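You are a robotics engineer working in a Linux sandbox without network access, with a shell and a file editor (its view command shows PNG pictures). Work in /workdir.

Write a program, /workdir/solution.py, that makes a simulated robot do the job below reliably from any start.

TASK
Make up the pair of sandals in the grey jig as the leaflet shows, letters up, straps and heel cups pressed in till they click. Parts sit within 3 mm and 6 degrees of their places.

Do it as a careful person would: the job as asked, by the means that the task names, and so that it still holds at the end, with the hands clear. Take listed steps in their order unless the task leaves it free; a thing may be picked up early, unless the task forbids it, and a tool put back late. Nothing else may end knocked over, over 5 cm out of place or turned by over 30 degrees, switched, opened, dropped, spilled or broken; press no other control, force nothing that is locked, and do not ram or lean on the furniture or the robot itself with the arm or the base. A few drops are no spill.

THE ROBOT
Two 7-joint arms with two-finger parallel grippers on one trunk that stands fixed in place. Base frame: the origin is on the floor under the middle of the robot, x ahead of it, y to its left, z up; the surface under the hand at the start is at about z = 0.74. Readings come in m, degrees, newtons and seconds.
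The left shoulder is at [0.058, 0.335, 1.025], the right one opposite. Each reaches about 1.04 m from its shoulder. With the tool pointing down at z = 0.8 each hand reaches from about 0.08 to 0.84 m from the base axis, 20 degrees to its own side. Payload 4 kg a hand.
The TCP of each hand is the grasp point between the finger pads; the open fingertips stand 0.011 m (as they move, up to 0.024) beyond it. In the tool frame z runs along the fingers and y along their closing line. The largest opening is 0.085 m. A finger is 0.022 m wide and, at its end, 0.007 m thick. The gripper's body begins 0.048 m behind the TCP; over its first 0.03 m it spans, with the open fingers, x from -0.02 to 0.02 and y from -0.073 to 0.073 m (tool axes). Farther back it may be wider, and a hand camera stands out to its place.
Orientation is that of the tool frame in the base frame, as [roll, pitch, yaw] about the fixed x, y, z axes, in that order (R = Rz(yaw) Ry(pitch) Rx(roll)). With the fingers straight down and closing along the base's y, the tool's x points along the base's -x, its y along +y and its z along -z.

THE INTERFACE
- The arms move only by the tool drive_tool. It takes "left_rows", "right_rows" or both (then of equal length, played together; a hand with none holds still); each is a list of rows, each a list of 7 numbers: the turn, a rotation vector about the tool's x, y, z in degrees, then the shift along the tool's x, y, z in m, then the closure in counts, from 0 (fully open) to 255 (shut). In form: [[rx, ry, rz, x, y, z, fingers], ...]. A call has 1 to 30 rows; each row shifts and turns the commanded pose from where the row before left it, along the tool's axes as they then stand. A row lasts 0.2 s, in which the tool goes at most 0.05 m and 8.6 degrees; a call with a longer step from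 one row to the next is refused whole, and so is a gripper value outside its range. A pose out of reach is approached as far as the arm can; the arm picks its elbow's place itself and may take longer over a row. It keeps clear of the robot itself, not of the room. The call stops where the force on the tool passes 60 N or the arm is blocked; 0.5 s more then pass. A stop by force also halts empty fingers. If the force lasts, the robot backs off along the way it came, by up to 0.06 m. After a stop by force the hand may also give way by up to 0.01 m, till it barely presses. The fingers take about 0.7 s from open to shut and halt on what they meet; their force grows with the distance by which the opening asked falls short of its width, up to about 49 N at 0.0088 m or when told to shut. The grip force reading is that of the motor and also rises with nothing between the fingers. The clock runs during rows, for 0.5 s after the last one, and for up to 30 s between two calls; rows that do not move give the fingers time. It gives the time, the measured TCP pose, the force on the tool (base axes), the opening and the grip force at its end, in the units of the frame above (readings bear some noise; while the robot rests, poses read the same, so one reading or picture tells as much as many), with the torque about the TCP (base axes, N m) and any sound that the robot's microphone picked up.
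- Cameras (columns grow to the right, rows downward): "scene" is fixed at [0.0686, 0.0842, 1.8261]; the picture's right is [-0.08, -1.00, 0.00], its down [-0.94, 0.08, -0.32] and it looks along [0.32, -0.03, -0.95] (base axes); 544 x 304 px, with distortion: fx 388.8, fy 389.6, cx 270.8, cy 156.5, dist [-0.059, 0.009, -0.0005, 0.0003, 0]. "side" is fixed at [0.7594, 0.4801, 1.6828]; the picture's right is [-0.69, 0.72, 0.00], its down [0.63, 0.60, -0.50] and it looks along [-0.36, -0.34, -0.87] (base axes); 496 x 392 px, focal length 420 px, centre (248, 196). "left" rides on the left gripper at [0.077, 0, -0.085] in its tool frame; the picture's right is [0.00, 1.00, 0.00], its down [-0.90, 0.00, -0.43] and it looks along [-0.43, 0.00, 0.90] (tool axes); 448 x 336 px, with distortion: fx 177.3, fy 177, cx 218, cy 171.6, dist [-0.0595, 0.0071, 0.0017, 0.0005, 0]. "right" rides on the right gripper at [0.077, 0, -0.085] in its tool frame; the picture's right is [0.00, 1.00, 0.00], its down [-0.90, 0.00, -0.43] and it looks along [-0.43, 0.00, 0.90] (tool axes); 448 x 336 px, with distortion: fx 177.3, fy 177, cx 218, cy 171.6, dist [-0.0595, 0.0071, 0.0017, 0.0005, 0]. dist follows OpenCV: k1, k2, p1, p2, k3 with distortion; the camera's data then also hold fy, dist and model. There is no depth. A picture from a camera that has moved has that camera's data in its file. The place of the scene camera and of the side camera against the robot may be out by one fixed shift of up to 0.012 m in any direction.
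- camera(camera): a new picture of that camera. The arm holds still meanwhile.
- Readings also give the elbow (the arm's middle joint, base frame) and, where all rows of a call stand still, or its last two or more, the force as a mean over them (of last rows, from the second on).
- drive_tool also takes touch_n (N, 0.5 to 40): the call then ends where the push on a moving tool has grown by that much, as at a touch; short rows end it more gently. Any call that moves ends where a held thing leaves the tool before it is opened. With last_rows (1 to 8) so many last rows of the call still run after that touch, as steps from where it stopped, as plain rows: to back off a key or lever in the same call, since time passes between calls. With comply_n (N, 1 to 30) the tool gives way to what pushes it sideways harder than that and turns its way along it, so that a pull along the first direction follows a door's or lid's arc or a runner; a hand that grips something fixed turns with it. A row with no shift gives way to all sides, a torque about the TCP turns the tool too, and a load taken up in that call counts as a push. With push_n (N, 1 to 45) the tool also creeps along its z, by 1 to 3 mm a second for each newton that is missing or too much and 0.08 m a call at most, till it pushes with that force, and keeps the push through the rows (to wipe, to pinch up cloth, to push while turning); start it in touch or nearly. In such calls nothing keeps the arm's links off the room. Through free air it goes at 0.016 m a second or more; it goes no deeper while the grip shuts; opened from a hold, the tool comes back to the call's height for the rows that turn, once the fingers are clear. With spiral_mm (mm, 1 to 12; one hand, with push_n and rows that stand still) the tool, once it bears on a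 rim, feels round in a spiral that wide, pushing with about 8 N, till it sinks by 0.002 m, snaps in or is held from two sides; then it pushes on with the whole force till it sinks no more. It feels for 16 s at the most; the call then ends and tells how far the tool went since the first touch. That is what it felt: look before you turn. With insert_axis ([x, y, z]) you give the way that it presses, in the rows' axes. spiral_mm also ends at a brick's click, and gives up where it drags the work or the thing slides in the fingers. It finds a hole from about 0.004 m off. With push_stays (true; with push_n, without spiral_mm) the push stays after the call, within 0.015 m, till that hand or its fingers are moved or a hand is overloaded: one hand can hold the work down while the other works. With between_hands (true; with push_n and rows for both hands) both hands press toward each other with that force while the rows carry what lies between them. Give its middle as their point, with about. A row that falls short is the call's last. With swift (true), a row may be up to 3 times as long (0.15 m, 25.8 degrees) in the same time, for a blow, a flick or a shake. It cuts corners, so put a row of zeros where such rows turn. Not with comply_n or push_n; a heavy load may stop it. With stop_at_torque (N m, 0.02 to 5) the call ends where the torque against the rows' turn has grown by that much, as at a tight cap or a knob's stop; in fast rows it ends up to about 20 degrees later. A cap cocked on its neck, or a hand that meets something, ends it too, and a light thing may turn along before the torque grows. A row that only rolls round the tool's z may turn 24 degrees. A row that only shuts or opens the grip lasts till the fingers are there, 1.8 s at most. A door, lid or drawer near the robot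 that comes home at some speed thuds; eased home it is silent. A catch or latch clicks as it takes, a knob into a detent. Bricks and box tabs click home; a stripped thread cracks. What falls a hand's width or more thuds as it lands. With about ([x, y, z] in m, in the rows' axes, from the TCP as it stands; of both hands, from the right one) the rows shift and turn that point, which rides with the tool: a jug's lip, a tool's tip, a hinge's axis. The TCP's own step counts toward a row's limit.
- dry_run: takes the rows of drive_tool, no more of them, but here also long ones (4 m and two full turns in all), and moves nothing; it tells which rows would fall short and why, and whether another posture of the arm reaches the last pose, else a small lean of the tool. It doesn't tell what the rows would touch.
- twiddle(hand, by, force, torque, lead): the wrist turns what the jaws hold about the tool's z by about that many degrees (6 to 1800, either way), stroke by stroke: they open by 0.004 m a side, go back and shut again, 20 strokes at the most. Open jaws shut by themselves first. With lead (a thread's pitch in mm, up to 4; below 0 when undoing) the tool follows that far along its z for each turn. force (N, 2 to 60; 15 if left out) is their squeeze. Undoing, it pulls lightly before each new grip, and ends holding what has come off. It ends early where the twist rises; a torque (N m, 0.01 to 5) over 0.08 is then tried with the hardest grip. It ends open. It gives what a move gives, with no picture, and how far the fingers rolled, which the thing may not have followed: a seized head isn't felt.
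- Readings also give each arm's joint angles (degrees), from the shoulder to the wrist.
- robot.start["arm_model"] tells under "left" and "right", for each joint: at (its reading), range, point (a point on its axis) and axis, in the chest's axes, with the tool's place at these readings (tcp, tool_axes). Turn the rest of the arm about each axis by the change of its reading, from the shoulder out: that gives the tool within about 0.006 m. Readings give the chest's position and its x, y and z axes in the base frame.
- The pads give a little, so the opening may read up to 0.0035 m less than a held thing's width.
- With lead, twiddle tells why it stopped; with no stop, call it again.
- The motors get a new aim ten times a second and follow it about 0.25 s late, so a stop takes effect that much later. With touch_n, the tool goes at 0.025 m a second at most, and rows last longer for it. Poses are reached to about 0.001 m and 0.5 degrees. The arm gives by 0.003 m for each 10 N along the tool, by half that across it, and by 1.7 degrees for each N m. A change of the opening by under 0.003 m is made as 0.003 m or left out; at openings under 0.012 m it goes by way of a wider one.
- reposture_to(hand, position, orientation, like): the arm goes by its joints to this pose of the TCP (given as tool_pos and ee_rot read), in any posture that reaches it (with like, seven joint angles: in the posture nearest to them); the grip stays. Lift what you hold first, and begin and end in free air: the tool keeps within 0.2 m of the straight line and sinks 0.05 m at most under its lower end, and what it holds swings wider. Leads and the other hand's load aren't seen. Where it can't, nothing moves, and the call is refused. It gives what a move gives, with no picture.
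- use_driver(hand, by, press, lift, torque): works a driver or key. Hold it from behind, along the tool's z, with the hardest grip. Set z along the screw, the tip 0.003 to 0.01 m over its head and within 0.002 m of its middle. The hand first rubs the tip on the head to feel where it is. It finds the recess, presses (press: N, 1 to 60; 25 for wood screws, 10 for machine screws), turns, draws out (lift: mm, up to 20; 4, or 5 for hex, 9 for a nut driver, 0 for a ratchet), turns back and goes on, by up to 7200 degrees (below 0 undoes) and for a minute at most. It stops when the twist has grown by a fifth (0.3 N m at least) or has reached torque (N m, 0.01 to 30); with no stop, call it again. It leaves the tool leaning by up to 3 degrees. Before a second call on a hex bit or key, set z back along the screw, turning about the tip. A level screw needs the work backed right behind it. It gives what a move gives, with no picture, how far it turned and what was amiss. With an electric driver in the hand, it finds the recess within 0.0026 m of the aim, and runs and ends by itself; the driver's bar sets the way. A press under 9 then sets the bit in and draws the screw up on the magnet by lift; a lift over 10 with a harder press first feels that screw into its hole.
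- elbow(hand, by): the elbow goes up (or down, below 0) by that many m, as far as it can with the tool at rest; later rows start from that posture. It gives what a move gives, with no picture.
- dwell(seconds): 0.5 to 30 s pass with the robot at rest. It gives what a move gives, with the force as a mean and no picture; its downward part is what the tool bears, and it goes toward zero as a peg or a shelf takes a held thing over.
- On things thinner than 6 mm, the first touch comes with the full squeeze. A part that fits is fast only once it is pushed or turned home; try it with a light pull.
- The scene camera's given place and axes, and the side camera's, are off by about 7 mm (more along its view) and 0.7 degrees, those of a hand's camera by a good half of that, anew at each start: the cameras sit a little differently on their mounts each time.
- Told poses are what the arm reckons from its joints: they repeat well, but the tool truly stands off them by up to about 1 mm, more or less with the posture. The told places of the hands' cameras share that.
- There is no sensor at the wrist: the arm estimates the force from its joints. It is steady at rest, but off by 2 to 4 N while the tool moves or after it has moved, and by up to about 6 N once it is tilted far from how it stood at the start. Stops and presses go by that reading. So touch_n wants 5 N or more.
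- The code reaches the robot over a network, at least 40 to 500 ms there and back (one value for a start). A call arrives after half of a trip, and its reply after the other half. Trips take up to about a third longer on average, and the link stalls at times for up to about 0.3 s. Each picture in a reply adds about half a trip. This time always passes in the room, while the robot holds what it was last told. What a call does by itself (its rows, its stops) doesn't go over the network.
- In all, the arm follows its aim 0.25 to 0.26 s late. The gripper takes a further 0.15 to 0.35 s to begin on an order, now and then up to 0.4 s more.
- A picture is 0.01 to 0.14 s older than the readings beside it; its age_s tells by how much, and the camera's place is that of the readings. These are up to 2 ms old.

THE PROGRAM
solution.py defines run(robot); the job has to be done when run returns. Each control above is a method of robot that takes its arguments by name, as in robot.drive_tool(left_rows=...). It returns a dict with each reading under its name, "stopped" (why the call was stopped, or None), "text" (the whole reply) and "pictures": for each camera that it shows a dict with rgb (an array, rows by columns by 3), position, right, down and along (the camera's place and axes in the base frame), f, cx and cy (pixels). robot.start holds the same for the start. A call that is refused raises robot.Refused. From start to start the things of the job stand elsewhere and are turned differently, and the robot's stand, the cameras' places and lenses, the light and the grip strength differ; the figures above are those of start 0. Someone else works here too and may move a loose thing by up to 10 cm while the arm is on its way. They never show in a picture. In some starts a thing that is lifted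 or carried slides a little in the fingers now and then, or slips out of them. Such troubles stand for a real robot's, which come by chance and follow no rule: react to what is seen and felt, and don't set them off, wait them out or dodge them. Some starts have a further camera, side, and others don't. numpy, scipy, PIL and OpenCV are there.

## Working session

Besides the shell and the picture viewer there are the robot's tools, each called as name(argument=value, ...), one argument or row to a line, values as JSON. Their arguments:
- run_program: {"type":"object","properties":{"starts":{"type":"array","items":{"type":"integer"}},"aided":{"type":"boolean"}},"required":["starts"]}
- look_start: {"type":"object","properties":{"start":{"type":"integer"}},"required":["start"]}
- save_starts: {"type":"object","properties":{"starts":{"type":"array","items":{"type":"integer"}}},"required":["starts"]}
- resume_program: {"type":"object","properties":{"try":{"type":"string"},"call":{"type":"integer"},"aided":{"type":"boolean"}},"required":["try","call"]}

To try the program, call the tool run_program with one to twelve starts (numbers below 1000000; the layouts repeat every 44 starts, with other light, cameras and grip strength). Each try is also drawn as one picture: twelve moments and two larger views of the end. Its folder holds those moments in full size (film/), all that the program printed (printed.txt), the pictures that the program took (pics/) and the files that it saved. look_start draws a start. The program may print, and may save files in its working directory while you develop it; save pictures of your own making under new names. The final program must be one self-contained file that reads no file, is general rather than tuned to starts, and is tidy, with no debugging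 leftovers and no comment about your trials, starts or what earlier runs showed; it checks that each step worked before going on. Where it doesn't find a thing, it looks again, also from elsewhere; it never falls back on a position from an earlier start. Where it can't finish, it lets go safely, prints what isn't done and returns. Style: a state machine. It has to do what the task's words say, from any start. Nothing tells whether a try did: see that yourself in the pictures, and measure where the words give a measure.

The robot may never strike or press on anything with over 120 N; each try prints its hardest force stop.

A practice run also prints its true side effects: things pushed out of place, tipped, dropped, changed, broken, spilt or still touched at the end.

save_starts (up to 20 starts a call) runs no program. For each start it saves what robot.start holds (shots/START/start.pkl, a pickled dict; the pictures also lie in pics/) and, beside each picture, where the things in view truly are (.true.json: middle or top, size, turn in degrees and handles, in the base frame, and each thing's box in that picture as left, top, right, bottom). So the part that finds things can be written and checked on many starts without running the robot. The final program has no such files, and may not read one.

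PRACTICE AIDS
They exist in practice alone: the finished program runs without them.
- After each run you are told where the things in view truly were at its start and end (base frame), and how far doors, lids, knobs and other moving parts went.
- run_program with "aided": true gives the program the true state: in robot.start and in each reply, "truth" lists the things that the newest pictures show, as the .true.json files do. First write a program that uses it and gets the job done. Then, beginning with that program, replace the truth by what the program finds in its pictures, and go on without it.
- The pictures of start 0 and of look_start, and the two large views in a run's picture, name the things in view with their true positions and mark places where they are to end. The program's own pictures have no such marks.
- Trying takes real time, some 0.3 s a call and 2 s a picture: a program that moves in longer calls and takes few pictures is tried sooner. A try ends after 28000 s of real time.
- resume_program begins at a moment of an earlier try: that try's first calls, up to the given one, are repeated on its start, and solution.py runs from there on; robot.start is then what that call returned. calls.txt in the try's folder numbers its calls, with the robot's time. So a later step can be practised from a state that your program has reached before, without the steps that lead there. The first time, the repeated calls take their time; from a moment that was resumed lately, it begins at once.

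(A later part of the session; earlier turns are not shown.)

View /workdir/v/a.png

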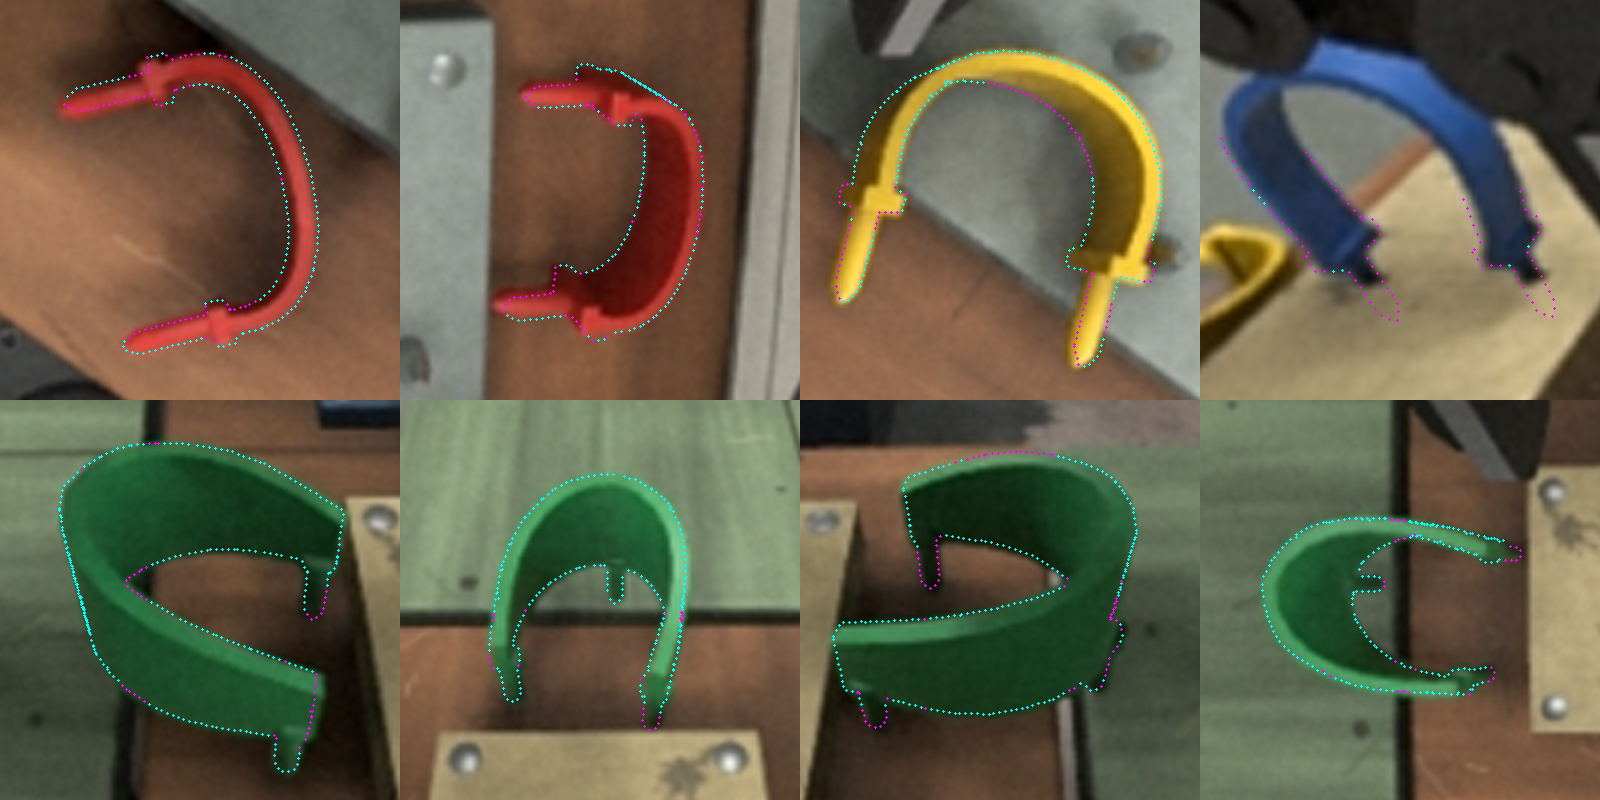

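```bash
cd /workdir; ls; ls src tools dev runs; wc src/*
```

```text
dev
pics
runs
shots
solution.py
src
start0
tools
v
dev:
c6.pkl
c7.pkl
c8.pkl
e1.py
e2.py
e3.py
e4.py
lib0.py
lib1.py

runs:
004_start1
005_start0
006_start2
007_start0
008_start0

src:
00_head.py
10_shapes.py
20_vision.py

tools:
core.py
geo.py
lay.py
m1.py
m2.py
m3.py
m4.py
m5.py
t1.py
t2.py
t3.py
u.py
  104   400  3073 src/00_head.py
  229  1620 11387 src/10_shapes.py
  251  1470 12736 src/20_vision.py
  584  3490 27196 total
```

```bash
cd /workdir; cat src/00_head.py src/10_shapes.py
```

```text
"""Makes up the pair of sandals in the jig, step by step as the leaflet shows.

The hand cameras find the bench and fit a model of each part to their pictures. A planner
picks a grasp that is clear of the surroundings both where the part lies and where it goes;
a part that cannot be fitted from where it lies is first laid down afresh. A state machine
(class Job) runs the steps and checks each of them. Lengths are in mm, angles in degrees.
"""
import itertools
from dataclasses import dataclass
from functools import cached_property, lru_cache

import cv2
import numpy as np
from scipy.interpolate import CubicSpline
from scipy.spatial import ConvexHull
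from scipy.spatial.transform import Rotation

HANDS = ("left", "right")
SIDE = {"left": 1, "right": -1}
X, Y, Z = np.eye(3)


# ---------------------------------------------------------------- geometry

def shift(*offset):
    """The pose that only shifts, by a vector or by x, y, z."""
    pose = np.eye(4)
    pose[:3, 3] = np.ravel(offset)
    return pose


def turn(axis, degrees=1.0):
    """The pose that only turns, by the rotation vector axis * degrees."""
    pose = np.eye(4)
    pose[:3, :3] = cv2.Rodrigues(np.radians(degrees) * np.asarray(axis, float))[0]
    return pose


def frame(x, y, z, origin):
    pose = np.eye(4)
    pose[:3] = np.column_stack([x, y, z, origin])
    return pose


def inverse(pose):
    return np.linalg.inv(pose)


def moved(pose, points):
    return np.asarray(points) @ pose[:3, :3].T + pose[:3, 3]


def unit(vectors):
    return vectors / (np.linalg.norm(vectors, axis=-1, keepdims=True) + 1e-12)


def length(vectors):
    return np.linalg.norm(vectors, axis=-1)


def angle_between(a, b):
    return np.degrees(np.arccos(np.clip(np.dot(a, b), -1, 1)))


def rotation_vector(pose):
    return Rotation.from_matrix(pose[:3, :3]).as_rotvec(degrees=True)


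def nudged(pose, step, pivot):
    """The pose turned by step[:3] about the pivot and shifted by step[3:]."""
    return shift(pivot + step[3:]) @ turn(step[:3]) @ shift(-pivot) @ pose


def wrapped(degrees):
    return (degrees + 180) % 360 - 180


def box(xs, ys, zs):
    """An upright box as its lowest and its highest corner."""
    return np.sort(np.array([xs, ys, zs], float).T, axis=0)


def corners(limits):
    return np.array(list(itertools.product(*limits.T)))


def ring(x, y, z, radius, count=12):
    angles = np.linspace(0, 2 * np.pi, count, endpoint=False)
    return np.column_stack([x + radius * np.cos(angles), y + radius * np.sin(angles), np.full(count, z)])


def thinned(points, pitch):
    """One of the points from each cell of a grid."""
    return points[np.unique(np.floor(points / pitch), axis=0, return_index=True)[1]]


def behind_boxes(eye, points, boxes):
    """Which of the points the boxes hide from the eye."""
    rays = points - eye
    crossings = (boxes[None] - eye) / np.where(rays == 0, 1e-9, rays)[:, None, None]
    enter, leave = crossings.min(axis=2).max(axis=2), crossings.max(axis=2).min(axis=2)
    return ((enter < leave) & (leave > 0) & (enter < 1)).any(axis=1)


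# ---------------------------------------------------------------- shapes of the things

def marks_along(path, face=Z, contrast=0, pitch=4.0):
    """Edge marks along a path on a face, as rows of point, outward direction, face normal and
    contrast. Outward is to the right of the path; contrast is 1 where the outside is the
    brighter side, -1 where it is the darker one and 0 where it is just another colour."""
    path = np.asarray(path, float)
    run = np.r_[0, np.cumsum(length(np.diff(path, axis=0)))]
    count = max(1, round(run[-1] / pitch))
    stations = (np.arange(count) + 0.5) * run[-1] / count
    leg = np.searchsorted(run, stations) - 1
    along = unit(path[leg + 1] - path[leg])
    points = path[leg] + along * (stations - run[leg])[:, None]
    return np.column_stack([points, np.cross(along, face), np.tile([*face, contrast], (count, 1))])


def hole_marks(x, y, z, radius, count=8, contrast=1):
    return np.column_stack([ring(x, y, z, radius, count), ring(0, 0, 0, 1, count),
                            np.tile([*Z, contrast], (count, 1))])


def rim_marks(limits, pitch):
    (x0, y0, _), (x1, y1, z) = limits
    return marks_along([(x0, y0, z), (x1, y0, z), (x1, y1, z), (x0, y1, z), (x0, y0, z)], pitch=pitch)


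GLYPHS = {"left": [[(0.5, 0.3), (-0.4, 0.3)], [(-0.5, 0.2), (-0.5, -0.3)]],
          "right": [[(-0.5, 0.3), (-0.1, 0.3)], [(0.1, 0.3), (0.4, 0.3)], [(0.5, 0.2), (0.5, -0.12)],
                    [(0.34, -0.32), (0.16, -0.32)], [(0, 0.2), (0, 0.1)], [(-0.16, -0.09), (-0.5, -0.34)]]}


def letter_marks(side, centre, height, stroke, contrast):
    marks = []
    for line in GLYPHS[side]:
        ends = centre + height * np.column_stack([line, (0, 0)])
        for path in (ends, ends[::-1]):
            edge = marks_along(path, contrast=contrast, pitch=height / 10)
            edge[:, :3] += edge[:, 3:6] * stroke / 2
            marks.append(edge)
    return np.vstack(marks)


class Shape:
    """A rigid thing: convex pieces, and either the colour that shows its outline or edge marks."""

    def __init__(self, pieces, colour=None, marks=None):
        self.pieces, self.colour, self.marks = pieces, colour, marks
        self.vertices = np.vstack(pieces)
        self.starts = np.cumsum([0] + [len(piece) for piece in pieces])
        self.centre = (self.vertices.min(axis=0) + self.vertices.max(axis=0)) / 2
        self.radius = length(self.vertices - self.centre).max()

    @cached_property
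    def cloud(self):
        """Points all over the surface."""
        points = []
        for piece in self.pieces:
            for a, b, c in piece[ConvexHull(piece).simplices]:
                steps = int(max(length(b - a), length(c - a), length(c - b)) / 1.5) + 1
                i, j = np.tril_indices(steps + 1)
                points.append(a + np.outer(i - j, b - a) / steps + np.outer(j, c - a) / steps)
        return thinned(np.vstack(points), 1.5)


PEG_LENGTH = 17.7
PEG_RADIUS = 2.2


def peg(x, y):
    return np.vstack([ring(x, y, 0, PEG_RADIUS, 10), ring(x, y, 3 - PEG_LENGTH, PEG_RADIUS, 10),
                      ring(x, y, -PEG_LENGTH, 0.7, 10)])


def mirrored_spline(half, count):
    """Points and directions of a curve through rows that begin with y, and their mirror images."""
    half = np.array(half, float)
    other = half[-2::-1].copy()
    other[:, 0] *= -1
    curve = CubicSpline(np.linspace(0, 1, 2 * len(half) - 1), np.vstack([half, other]))
    stations = np.linspace(0, 1, count)
    return curve(stations), curve(stations, 1)


class Strap(Shape):
    """An arch over y with z up and the origin between the undersides of its two collars."""
    BAND, THICKNESS = 14.0, 3.0

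    def __init__(self, colour, arch):
        points, slopes = mirrored_spline(arch, 21)
        self.line = np.insert(points, 0, 0, axis=1)
        self.normals = unit(np.cross(np.insert(slopes, 0, 0, axis=1), X))
        self.span = arch[0][0]
        sections = [[point + normal * self.THICKNESS * a + X * self.BAND * b
                     for a in (-0.5, 0.5) for b in (-0.5, 0.5)]
                    for point, normal in zip(self.line, self.normals)]
        pieces = [np.array(a + b) for a, b in zip(sections, sections[1:])]
        for y in (-self.span, self.span):
            pieces += [corners(box((-7, 7), (y - 3.5, y + 3.5), (0, 3.5))), peg(0, y)]
        super().__init__(pieces, colour)


class Cup(Shape):
    """A wall that is open toward x, with the origin under its rim between the two front pegs."""
    THICKNESS = 3.0
    PEGS = ((0, 18.75), (0, -18.75), (-40.5, 0))

    def __init__(self, foot, rim):
        edges = []
        for half in (foot, rim):
            points, slopes = (rows[:, [1, 0, 2]] for rows in mirrored_spline(half, 23))
            normals = unit(np.cross(slopes, Z))
            edges += [points + normals * self.THICKNESS / 2, points - normals * self.THICKNESS / 2]
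        self.sections, self.normals = np.stack(edges, axis=1), normals
        pieces = [np.vstack(pair) for pair in zip(self.sections, self.sections[1:])]
        for x, y in self.PEGS:
            pieces += [np.vstack([ring(x, y, 0, 3.5, 8), ring(x, y, 3, 3.5, 8)]), peg(x, y)]
        super().__init__(pieces, "green")


class Cushion(Shape):
    """A disc about z with the origin in its middle."""

    def __init__(self):
        rings = [ring(0, 0, z, radius, 24) for z, radius in ((-5, 11), (-4, 12), (4, 12), (5, 11))]
        super().__init__([np.vstack(rings)], "orange")


class Sole(Shape):
    """One layer, toe toward x, with the origin under its middle."""
    # x, outer edge and inner edge of a left sole
    OUTLINE = ((-92.5, 4.5, -4.5), (-91, 8.9, -8.9), (-89, 11.6, -11.6), (-85, 14.7, -14.7),
               (-79, 17.7, -17.6), (-71, 20.4, -20.1), (-59, 23.2, -21.9), (-44, 26.3, -22.6),
               (-29, 29.2, -22.2), (-19, 30.9, -22.7), (-9, 32.3, -24.0), (1, 33.7, -27.1),
               (11, 34.9, -31.1), (21, 35.0, -33.6), (31, 34.0, -34.6), (41, 32.4, -34.8),
               (51, 29.6, -34.1), (61, 25.6, -32.0), (71, 19.9, -29.1), (79, 14.9, -26.0),
               (86, 8.7, -21.9), (90, 4.0, -18.5), (92.5, -1.5, -12.5))
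    PEG_HOLES = ((46, 24.5), (13, 23.45), (-20, 18.5), (-44, 18.75))
    DOWELS = ((-33, 0), (68, -9))
    CUSHION_HOLE = -63

    def __init__(self, side, layer, thickness):
        self.layer, self.thickness = layer, thickness
        sign, top = SIDE[side], thickness
        self.outline = np.array([(x, *sorted((sign * a, sign * b))) for x, a, b in self.OUTLINE])
        pieces = [np.array([(x, y, z) for x, *ys in pair for y in ys for z in (0, top)])
                  for pair in zip(self.outline, self.outline[1:])]
        path = [(x, low, top) for x, low, _ in self.outline]
        path += [(x, high, top) for x, _, high in self.outline[::-1]]
        upper = marks_along(path + path[:1])
        lower = np.column_stack([upper[:, :3] - Z * top, np.tile(-Z, (len(upper), 1)), upper[:, 3:6], upper[:, 9]])
        black = layer == "outsole"
        self.letter = letter_marks(side, np.array([14, 0, top]), 22, 4 if black else 3, -1 if black else 1)
        marks = [upper, lower, self.letter]
        if black:
            pieces += [np.vstack([ring(x, sign * y, z, 2.5, 6) for z in (top, 19)]) for x, y in self.DOWELS]
        else:
            marks += [hole_marks(x, s * y, top, 2.65) for x, y in self.PEG_HOLES for s in (1, -1)]
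            marks += [hole_marks(-84.5, 0, top, 2.65)] + [hole_marks(x, sign * y, top, 3) for x, y in self.DOWELS]
        if layer == "footbed":
            marks.append(hole_marks(self.CUSHION_HOLE, 0, top, 12.4, 16, 0))
        super().__init__(pieces, marks=np.vstack(marks))


SHAPES = {
    "cushion": Cushion(),
    "red strap": Strap("red", [(24.5, 2), (24.4, 9), (21.5, 16), (15.5, 21.3), (8, 24), (0, 24.8)]),
    "yellow strap": Strap("yellow", [(23.45, 2), (24.5, 11), (23, 20), (17.5, 28), (9, 32.5), (0, 33.8)]),
    "blue strap": Strap("blue", [(18.5, 2), (21, 13), (21.5, 24), (17.5, 34), (9.5, 40.5), (0, 42.8)]),
    "heel cup": Cup([(19, 4, 0), (19, -8, 0), (17.5, -20, 0), (14, -31, 0), (8, -38.5, 0), (0, -40.5, 0)],
                    [(20, 4, 14), (21, -8, 19), (19.5, -21, 24), (16, -33, 28), (9, -41, 30), (0, -43.5, 30)]),
}
LAYERS = {"outsole": (12, 6), "midsole": (18, 6), "footbed": (24, 8)}  # height in the jig, thickness
SHAPES.update({f"{side} {layer}": Sole(side, layer, thickness)
               for side in HANDS for layer, (_, thickness) in LAYERS.items()})

# The bench, with the origin on its top under the middle of the jig and x toward the leaflet.
SANDAL_Y = 62.0
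SANDAL_TOP = 32.0
JIG = box((-115, 115), (-125, 125), (0, 12))
HOLDERS = [box((-150, -74), (s * 152, s * 432), (0, 15)) for s in (1, -1)]
RACKS = [box((-30, 122), (s * 155, s * 429), (0, 8)) for s in (1, -1)]
RESTS = [box((x - 6, x + 6), (s * y - 15, s * y + 15), (0, 20))
         for x in (-6, 98) for y in (190, 292, 394) for s in (1, -1)]
PINS = [box((x - 4, x + 4), (s * y - 4, s * y + 4), (0, 24)) for s in (1, -1)
        for x, y in ((97, 47.5), (58.5, 25), (55.5, 95), (-68, 36.5), (-68, 88.5), (-97, 62))]
FIXTURES = np.array([JIG] + HOLDERS + RACKS + RESTS + PINS)
BENCH_TOP = box((-183, 175), (-467, 467), (-20, 0))
WORK_AREA = box((-230, 215), (-560, 570), (-25, 110))
LEAFLET = box((175, 420), (-265, 175), (0, 260))
LEAFLET_SLOPE = 1.5
BENCH = Shape([corners(limits) for limits in FIXTURES], marks=np.vstack(
    [rim_marks(JIG, 6)] + [rim_marks(limits, 8) for limits in HOLDERS + RACKS]
    + [letter_marks(side, np.array([0, SIDE[side] * SANDAL_Y, 12]), 30, 4, 1) for side in HANDS]))

# The gripper, in the tool frame.
OPEN = 85.0
PAD_HALF_WIDTH, PAD_LENGTH = 11.0, 37.0
CAMERA_MOUNT = shift(77, 0, -85) @ turn(Y, -25.5) @ turn(Z, 90)


def fingertip(opening):
    """How far the fingertips stand beyond the tool's centre point at this opening."""
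    return np.sqrt(57.5 ** 2 - (opening / 2 - 5.5) ** 2) - 35.0


def gripper_boxes(opening):
    """The boxes that make up the hand; the first four are the fingertips."""
    tip, half = fingertip(opening), opening / 2
    fingers = [((-11, 11), (half, half + 7.5), (tip - 38, tip)),
               ((-8, 8), (half, half + 13), (tip - 38, tip - 5)),
               ((-19.5, 19.5), (half, half + 16), (tip - 56, tip - 38)),
               ((-14, 14), (half, half + 33), (tip - 62, tip - 38)),
               ((-19.5, 19.5), (half * 0.55, half / 2 + 57), (-95, tip - 56))]
    boxes = [box(xs, np.multiply(ys, s), zs) for xs, ys, zs in fingers for s in (1, -1)]
    return np.array(boxes + [box((-20, 20), (-42, 42), (-100, -48)), box((-38, 38), (-38, 38), (-260, -98)),
                             box((-53, -24), (-18, 18), (-123, -84)), box((55, 105), (-22, 22), (-120, -76)),
                             box((0, 88), (-47, 47), (-172, -138)), box((-55, 55), (-55, 55), (-360, -260))])


def pad_shape(opening):
    """The light grey sides of the two fingertips, which face the hand's camera."""
    tip, marks = fingertip(opening), []
    for s in (1, -1):
        low, high = sorted((s * (opening / 2 + 2.0), s * (opening / 2 + 7.3)))
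        path = [(11, low, tip - 10), (11, low, tip - 35.3), (11, high, tip - 35.3), (11, high, tip - 10)]
        marks += [marks_along(leg, X, -1, 1.5) for leg in zip(path, path[1:])]
    return Shape([corners(limits) for limits in gripper_boxes(opening)[:2]], marks=np.vstack(marks))
```

```bash
cd /workdir; cat src/20_vision.py; cat tools/core.py tools/u.py
```

```text
# ---------------------------------------------------------------- pictures

# Hue (rising from, to, falling from, to) and saturation (rising from, to) of each colour.
COLOURS = {"red": ((-25, -12, 10, 20), (0.25, 0.55)), "orange": ((12, 18, 27, 31), (0.54, 0.68)),
           "yellow": ((31, 39, 54, 66), (0.42, 0.66)), "green": ((85, 120, 160, 180), (0.22, 0.44)),
           "blue": ((195, 208, 235, 250), (0.40, 0.60))}
JIG_TINT = np.array([0.977, 1.035, 0.988])


def likeness(rgb, colour):
    """How well each pixel of a float picture has the colour, from 0 to 1."""
    hue, saturation, value = cv2.split(cv2.cvtColor(rgb, cv2.COLOR_RGB2HSV))
    hues, saturations = COLOURS[colour]
    return np.minimum.reduce([np.interp((hue + 60) % 360 - 60, hues, (0, 1, 1, 0)),
                              np.interp(saturation, saturations, (0, 1)), np.interp(value, (0.06, 0.14), (0, 1))])


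class Camera:
    """What has been learnt about one hand's camera: its true mount and its colour balance."""

    def __init__(self):
        self.mount = CAMERA_MOUNT
        self.gains = np.ones(3, np.float32)


@dataclass
class Edges:
    """Points on a shape's edges, how their pictures move across the edge as they move (px per mm),
    and how far off the edge was seen (px, nan where none was)."""
    points: np.ndarray
    slopes: np.ndarray
    gaps: np.ndarray

    @staticmethod
    def joined(many):
        return Edges(*(np.concatenate(column) for column in zip(*((e.points, e.slopes, e.gaps) for e in many))))

    def jacobian(self, pivot):
        return np.hstack([np.radians(np.cross(self.points - pivot, self.slopes)), self.slopes])

    def support(self, within=1.2):
        """The share of the points whose edge is seen where it should be."""
        return np.sum(np.abs(self.gaps) < within) / max(len(self.gaps), 12)


class View:
    """One picture of a hand's camera."""

    def __init__(self, picture, camera, opening):
        self.camera, self.opening, self.raw = camera, opening, np.asarray(picture["rgb"])
        told = frame(picture["right"], picture["down"], picture["along"], 1000 * np.array(picture["position"]))
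        told[:3, :3] = Rotation.from_matrix(told[:3, :3]).as_matrix()
        self.tool = told @ inverse(CAMERA_MOUNT)
        self.focal = np.array([picture["f"], picture.get("fy", picture["f"])])
        self.middle = np.array([picture["cx"], picture["cy"]]) - 0.5
        self.lens = np.array(picture.get("dist", np.zeros(5)), float)
        self.size = np.array(self.raw.shape[1::-1])

    @property
    def pose(self):
        return self.tool @ self.camera.mount

    @property
    def eye(self):
        return self.pose[:3, 3]

    @cached_property
    def rgb(self):
        return cv2.GaussianBlur(self.raw.astype(np.float32) / 255, (0, 0), 0.5)

    def mask(self, colour):
        return (likeness(self.rgb * self.camera.gains, colour) > 0.5).astype(np.uint8)

    def sample(self, pixels):
        pixels = np.clip(pixels, -9, 9999).astype(np.float32)
        colours = cv2.remap(self.rgb, pixels, None, cv2.INTER_CUBIC, borderMode=cv2.BORDER_REPLICATE)
        return np.maximum(colours, 0) * self.camera.gains

    def distortion(self, flat):
        k1, k2, p1, p2, k3 = self.lens
        x, y = flat[..., 0], flat[..., 1]
        r = x * x + y * y
        radial = r * (k1 + r * (k2 + r * k3))
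        return np.stack([x * radial + 2 * p1 * x * y + p2 * (r + 2 * x * x),
                         y * radial + 2 * p2 * x * y + p1 * (r + 2 * y * y)], axis=-1)

    def project(self, points):
        local = moved(inverse(self.pose), points)
        flat = np.clip(local[..., :2] / np.maximum(local[..., 2:], 1), -3, 3)
        return (flat + self.distortion(flat)) * self.focal + self.middle

    def rays(self, pixels):
        seen = flat = (np.asarray(pixels) - self.middle) / self.focal
        for _ in range(8):
            flat = seen - self.distortion(flat)
        return unit(np.insert(flat, 2, 1, axis=-1) @ self.pose[:3, :3].T)

    def in_picture(self, points):
        pixels = self.project(points)
        return np.all((pixels > 2) & (pixels < self.size - 3), axis=-1)

    def sees(self, points, screens=()):
        """Which points are in the picture and hidden neither by the hand nor by the screens,
        each of which is a pose with boxes."""
        seen = self.in_picture(points)
        for pose, boxes in [(self.tool, gripper_boxes(self.opening)[:11]), *screens]:
            back = inverse(pose)
            seen[seen] = ~behind_boxes(moved(back, self.eye), moved(back, points[seen]), boxes)
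        return seen

    def silhouette(self, shape, pose, zoom=1):
        """The shape's mask, its vertices in that mask, and the sides of its pieces' outlines."""
        pixels = (self.project(moved(pose, shape.vertices)) * zoom).astype(np.float32)
        fixed = np.round(pixels * 16).astype(np.int32)
        mask, sides = np.zeros(self.size[::-1] * zoom, np.uint8), []
        for first, end in zip(shape.starts, shape.starts[1:]):
            hull = (first + cv2.convexHull(pixels[first:end], returnPoints=False)[:, 0]).tolist()
            cv2.fillConvexPoly(mask, fixed[hull], 1, shift=4)
            sides += zip(hull, hull[1:] + hull[:1])
        return mask, pixels, np.array(sides)

    def outline(self, shape, pose):
        """Points on the shape's outline, and the outward directions there in the picture."""
        zoom = 3
        mask, pixels, sides = self.silhouette(shape, pose, zoom)
        run = np.r_[0, np.cumsum(length(pixels[sides[:, 1]] - pixels[sides[:, 0]]))]
        stations = np.arange(0.5, run[-1], max(1.5 * zoom, run[-1] / 1500))
        side = np.searchsorted(run, stations) - 1
        share = ((stations - run[side]) / (run[side + 1] - run[side]))[:, None]
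        a, b = sides[side].T
        along = pixels[b] - pixels[a]
        normals = unit(along[:, ::-1] * (1, -1))
        free = np.ones(len(a), bool)
        for step in (0.7, 2.0):
            probe = np.round(pixels[a] + share * along + normals * step * zoom).astype(int)
            free &= mask[tuple(np.clip(probe, 0, self.size * zoom - 1).T[::-1])] == 0
        points = shape.vertices[a] + share * (shape.vertices[b] - shape.vertices[a])
        return moved(pose, points[free]), normals[free]

    def facing_marks(self, marks, pose):
        """The marks that face the camera: points, outward directions in the picture, contrasts."""
        points = moved(pose, marks[:, :3])
        outward, face = marks[:, 3:6] @ pose[:3, :3].T, marks[:, 6:9] @ pose[:3, :3].T
        along = self.project(points + 0.5 * np.cross(outward, face)) - self.project(points)
        facing = np.sum(unit(self.eye - points) * face, axis=1) > 0.2
        return points[facing], unit(along[:, ::-1] * (1, -1))[facing], marks[facing, 9]

    def edges(self, shape, pose, reach, screens=(), on_hand=False):
        """Looks for the shape's edges within reach (px) of where the pose puts them."""
        if shape.colour:
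            points, normals = self.outline(shape, pose)
            contrast = np.zeros(len(points))
        else:
            points, normals, contrast = self.facing_marks(shape.marks, pose)
        seen = self.in_picture(points) if on_hand else self.sees(points, screens)
        points, normals, contrast = points[seen], normals[seen], contrast[seen, None]
        if not len(points):
            return Edges(points, points, np.zeros(0))
        steps = np.arange(-reach - 1, reach + 1.1, 0.5)
        colours = self.sample(self.project(points)[:, None] + normals[:, None] * steps[:, None])
        if shape.colour:
            gaps = colour_ends(likeness(colours, shape.colour), steps)
        else:
            gaps = steepest_changes(colours, contrast, steps)
        local = moved(inverse(self.pose), points)
        slopes = np.column_stack([normals, -np.sum(normals * local[:, :2], axis=1) / local[:, 2]])
        return Edges(points, (slopes * self.focal[0] / local[:, 2:]) @ self.pose[:3, :3].T, gaps)


def colour_ends(profiles, steps):
    """For each profile of likeness, the nearest step at which the colour ends."""
    inner, outer = profiles[:, :-1], profiles[:, 1:]
    places = steps[:-1] + 0.5 * (inner - 0.5) / np.maximum(inner - outer, 1e-6)
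    places = np.where((inner >= 0.5) & (outer < 0.5), places, np.inf)
    nearest = places[np.arange(len(places)), np.abs(places).argmin(axis=1)]
    return np.where(np.isfinite(nearest), nearest, np.nan)


def steepest_changes(colours, contrast, steps):
    """For each profile of colours, the step of the clearest nearby edge with that contrast."""
    change = np.gradient(colours, axis=1) / (colours.mean(axis=(1, 2), keepdims=True) + 0.08)
    brightness = change.mean(axis=2)
    tint = length(change - brightness[..., None])
    strength = np.where(contrast == 0, np.hypot(brightness, 1.5 * tint), contrast * brightness)
    before, here, after = strength[:, :-2], strength[:, 1:-1], strength[:, 2:]
    peaks = (here >= before) & (here > after) & (here > 0.02)
    merit = peaks * np.sqrt(np.abs(here)) * np.exp(-(steps[1:-1] / steps[-1]) ** 2)
    best = np.arange(len(merit)), merit.argmax(axis=1)
    bend = np.minimum(before[best] - 2 * here[best] + after[best], -1e-9)
    return np.where(peaks[best], steps[1:-1][best[1]] + 0.25 * (before[best] - after[best]) / bend, np.nan)


def robust_step(jacobian, gaps, scale, stiffness, strain=0.0):
    """The least-squares step that closes the gaps, with little regard for those far beyond the
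    scale, against springs of that stiffness that already bear the strain."""
    found = np.isfinite(gaps)
    jacobian, gaps, step = jacobian[found], gaps[found], np.zeros(jacobian.shape[1])
    for _ in range(4):
        weighted = jacobian.T / (1 + ((gaps - jacobian @ step) / scale) ** 2)
        step = np.linalg.solve(weighted @ jacobian + np.diag(stiffness), weighted @ gaps - stiffness * strain)
    return step


FREE = np.array([0.05, 0.05, 0.05, 0.3, 0.3, 0.3])
LEVEL = np.array([1e6, 1e6, 20, 2, 2, 10])
COARSE, FINE = (9, 7, 5, 4, 3), (3, 2, 2)


def fit(shape, pose, views, screens=(), reaches=COARSE + FINE, stiffness=FREE):
    """Draws the shape's pose onto its edges in the views; gives the pose and those edges."""
    for reach in reaches:
        edges = Edges.joined([view.edges(shape, pose, reach, screens) for view in views])
        pivot = moved(pose, shape.centre)
        with_swelling = np.column_stack([edges.jacobian(pivot), np.ones(len(edges.gaps))])
        step = robust_step(with_swelling, edges.gaps, reach / 4, np.r_[stiffness, 10 if reach < 4 else 1e3])
        pose = nudged(pose, step[:6], pivot)
    return pose, Edges.joined([view.edges(shape, pose, 2, screens) for view in views])


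def rough_mount(view):
    """The shift of the camera on its mount that best explains where the fingertips show."""
    marks = pad_shape(view.opening).marks
    offsets = np.array(list(itertools.product(np.arange(-8, 8.1, 0.8), repeat=3)))
    inside, outside = (view.sample(view.project(moved(view.tool, points - offsets[:, None]))).mean(axis=2)
                       for points in (marks[:, :3] - marks[:, 3:6], marks[:, :3] + marks[:, 3:6]))
    contrast = np.clip((inside - outside) / (inside + outside + 0.02), -0.1, 0.25)
    evenness = np.abs(inside / (np.median(inside, axis=1, keepdims=True) + 1e-3) - 1).clip(0, 1)
    return shift(offsets[(contrast - 0.1 * evenness).mean(axis=1).argmax()]) @ view.camera.mount


def calibrate(camera, views, bench, screens=()):
    """Fits the camera's mount to the fingertips and, with it, the bench's pose to the fixtures."""
    stiffness = np.r_[np.full(3, 4.0), np.full(3, 0.2), 1e7, 1e7, np.full(4, 0.01)]
    camera.mount = rough_mount(views[0])
    for reach in (9, 7, 5, 4, 3, 2, 2, 2):
        rows, gaps = [], []
        for view in views:
            axes = np.kron(np.eye(2), view.pose[:3, :3])
            pads = view.edges(pad_shape(view.opening), view.tool, 3, on_hand=True)
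            fixtures = view.edges(BENCH, bench, reach, screens)
            rows += [np.hstack([-pads.jacobian(view.eye) @ axes, np.zeros((len(pads.gaps), 6))]),
                     np.hstack([-fixtures.jacobian(view.eye) @ axes, fixtures.jacobian(bench[:3, 3])])]
            gaps += [pads.gaps, fixtures.gaps]
        error = inverse(CAMERA_MOUNT) @ camera.mount
        strain = np.r_[rotation_vector(error), error[:3, 3], np.zeros(6)]
        step = robust_step(np.vstack(rows), np.concatenate(gaps), reach / 5, stiffness, strain)
        camera.mount = camera.mount @ shift(step[3:6]) @ turn(step[:3])
        bench = nudged(bench, step[6:], bench[:3, 3])
    return bench, Edges.joined([view.edges(BENCH, bench, 2, screens) for view in views]).support()


import glob, pickle, sys, time
from u import *
exec(compile(''.join(open(f).read() for f in sorted(glob.glob('/workdir/src/*.py'))),'solution','exec'))
np.set_printoptions(suppress=True,linewidth=200,precision=2)
def truebench(n):
    o=[t['centre'] for t in truth(n%44) if 'outsole' in t['name']]; c=np.mean(o,0)*1000; return shift(c[0]-50,c[1],740)
def draw(view,items,zoom=3,crop=None,screens=()):
    im=up(view.raw,zoom).copy(); allp=[]
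    for shape,pose in items:
        e=view.edges(shape,pose,2,screens,on_hand=len(shape.pieces)==2)
        px=(view.project(e.points)+.5)*zoom-.5; allp.append(px)
        for p,g in zip(px,e.gaps): cv2.circle(im,(int(round(p[0])),int(round(p[1]))),1 if zoom>2 else 0,(0,255,255) if abs(g)<1.2 else (255,0,255),-1)
    if crop:
        c=(view.project(moved(items[0][1],items[0][0].centre))*zoom); im=cv2.getRectSubPix(im,(crop,crop),(float(round(c[0]))+.5,float(round(c[1]))+.5))
    return im[::-1,::-1]
import pickle, json, numpy as np, cv2, glob, os
def st(n): return pickle.load(open(f'/workdir/shots/{n}/start.pkl','rb'))
def truth(n):
    out={}
    for f in sorted(glob.glob(f'/workdir/shots/{n}/pics/*.true.json')):
        for t in json.load(open(f))['things']:
            out[(t['name'],tuple(t['centre']))]=t
    return list(out.values())
def up(im,s): return cv2.resize(im,None,fx=s,fy=s,interpolation=cv2.INTER_CUBIC)
def save(name,rgb): cv2.imwrite('/workdir/v/'+name+'.png',rgb[...,::-1] if rgb.ndim==3 else rgb)
def grid(ims,nc):
    h=max(i.shape[0] for i in ims); w=max(i.shape[1] for i in ims)
    nr=(len(ims)+nc-1)//nc
    o=np.zeros((nr*h,nc*w,3),np.uint8)
    for k,i in enumerate(ims):
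        if i.ndim==2: i=np.dstack([i]*3)
        o[k//nc*h:k//nc*h+i.shape[0],k%nc*w:k%nc*w+i.shape[1]]=i
    return o
def lab(im,t):
    im=np.ascontiguousarray(im).copy(); cv2.putText(im,str(t),(3,16),0,0.55,(0,0,0),3); cv2.putText(im,str(t),(3,16),0,0.55,(255,255,0),1); return im
```

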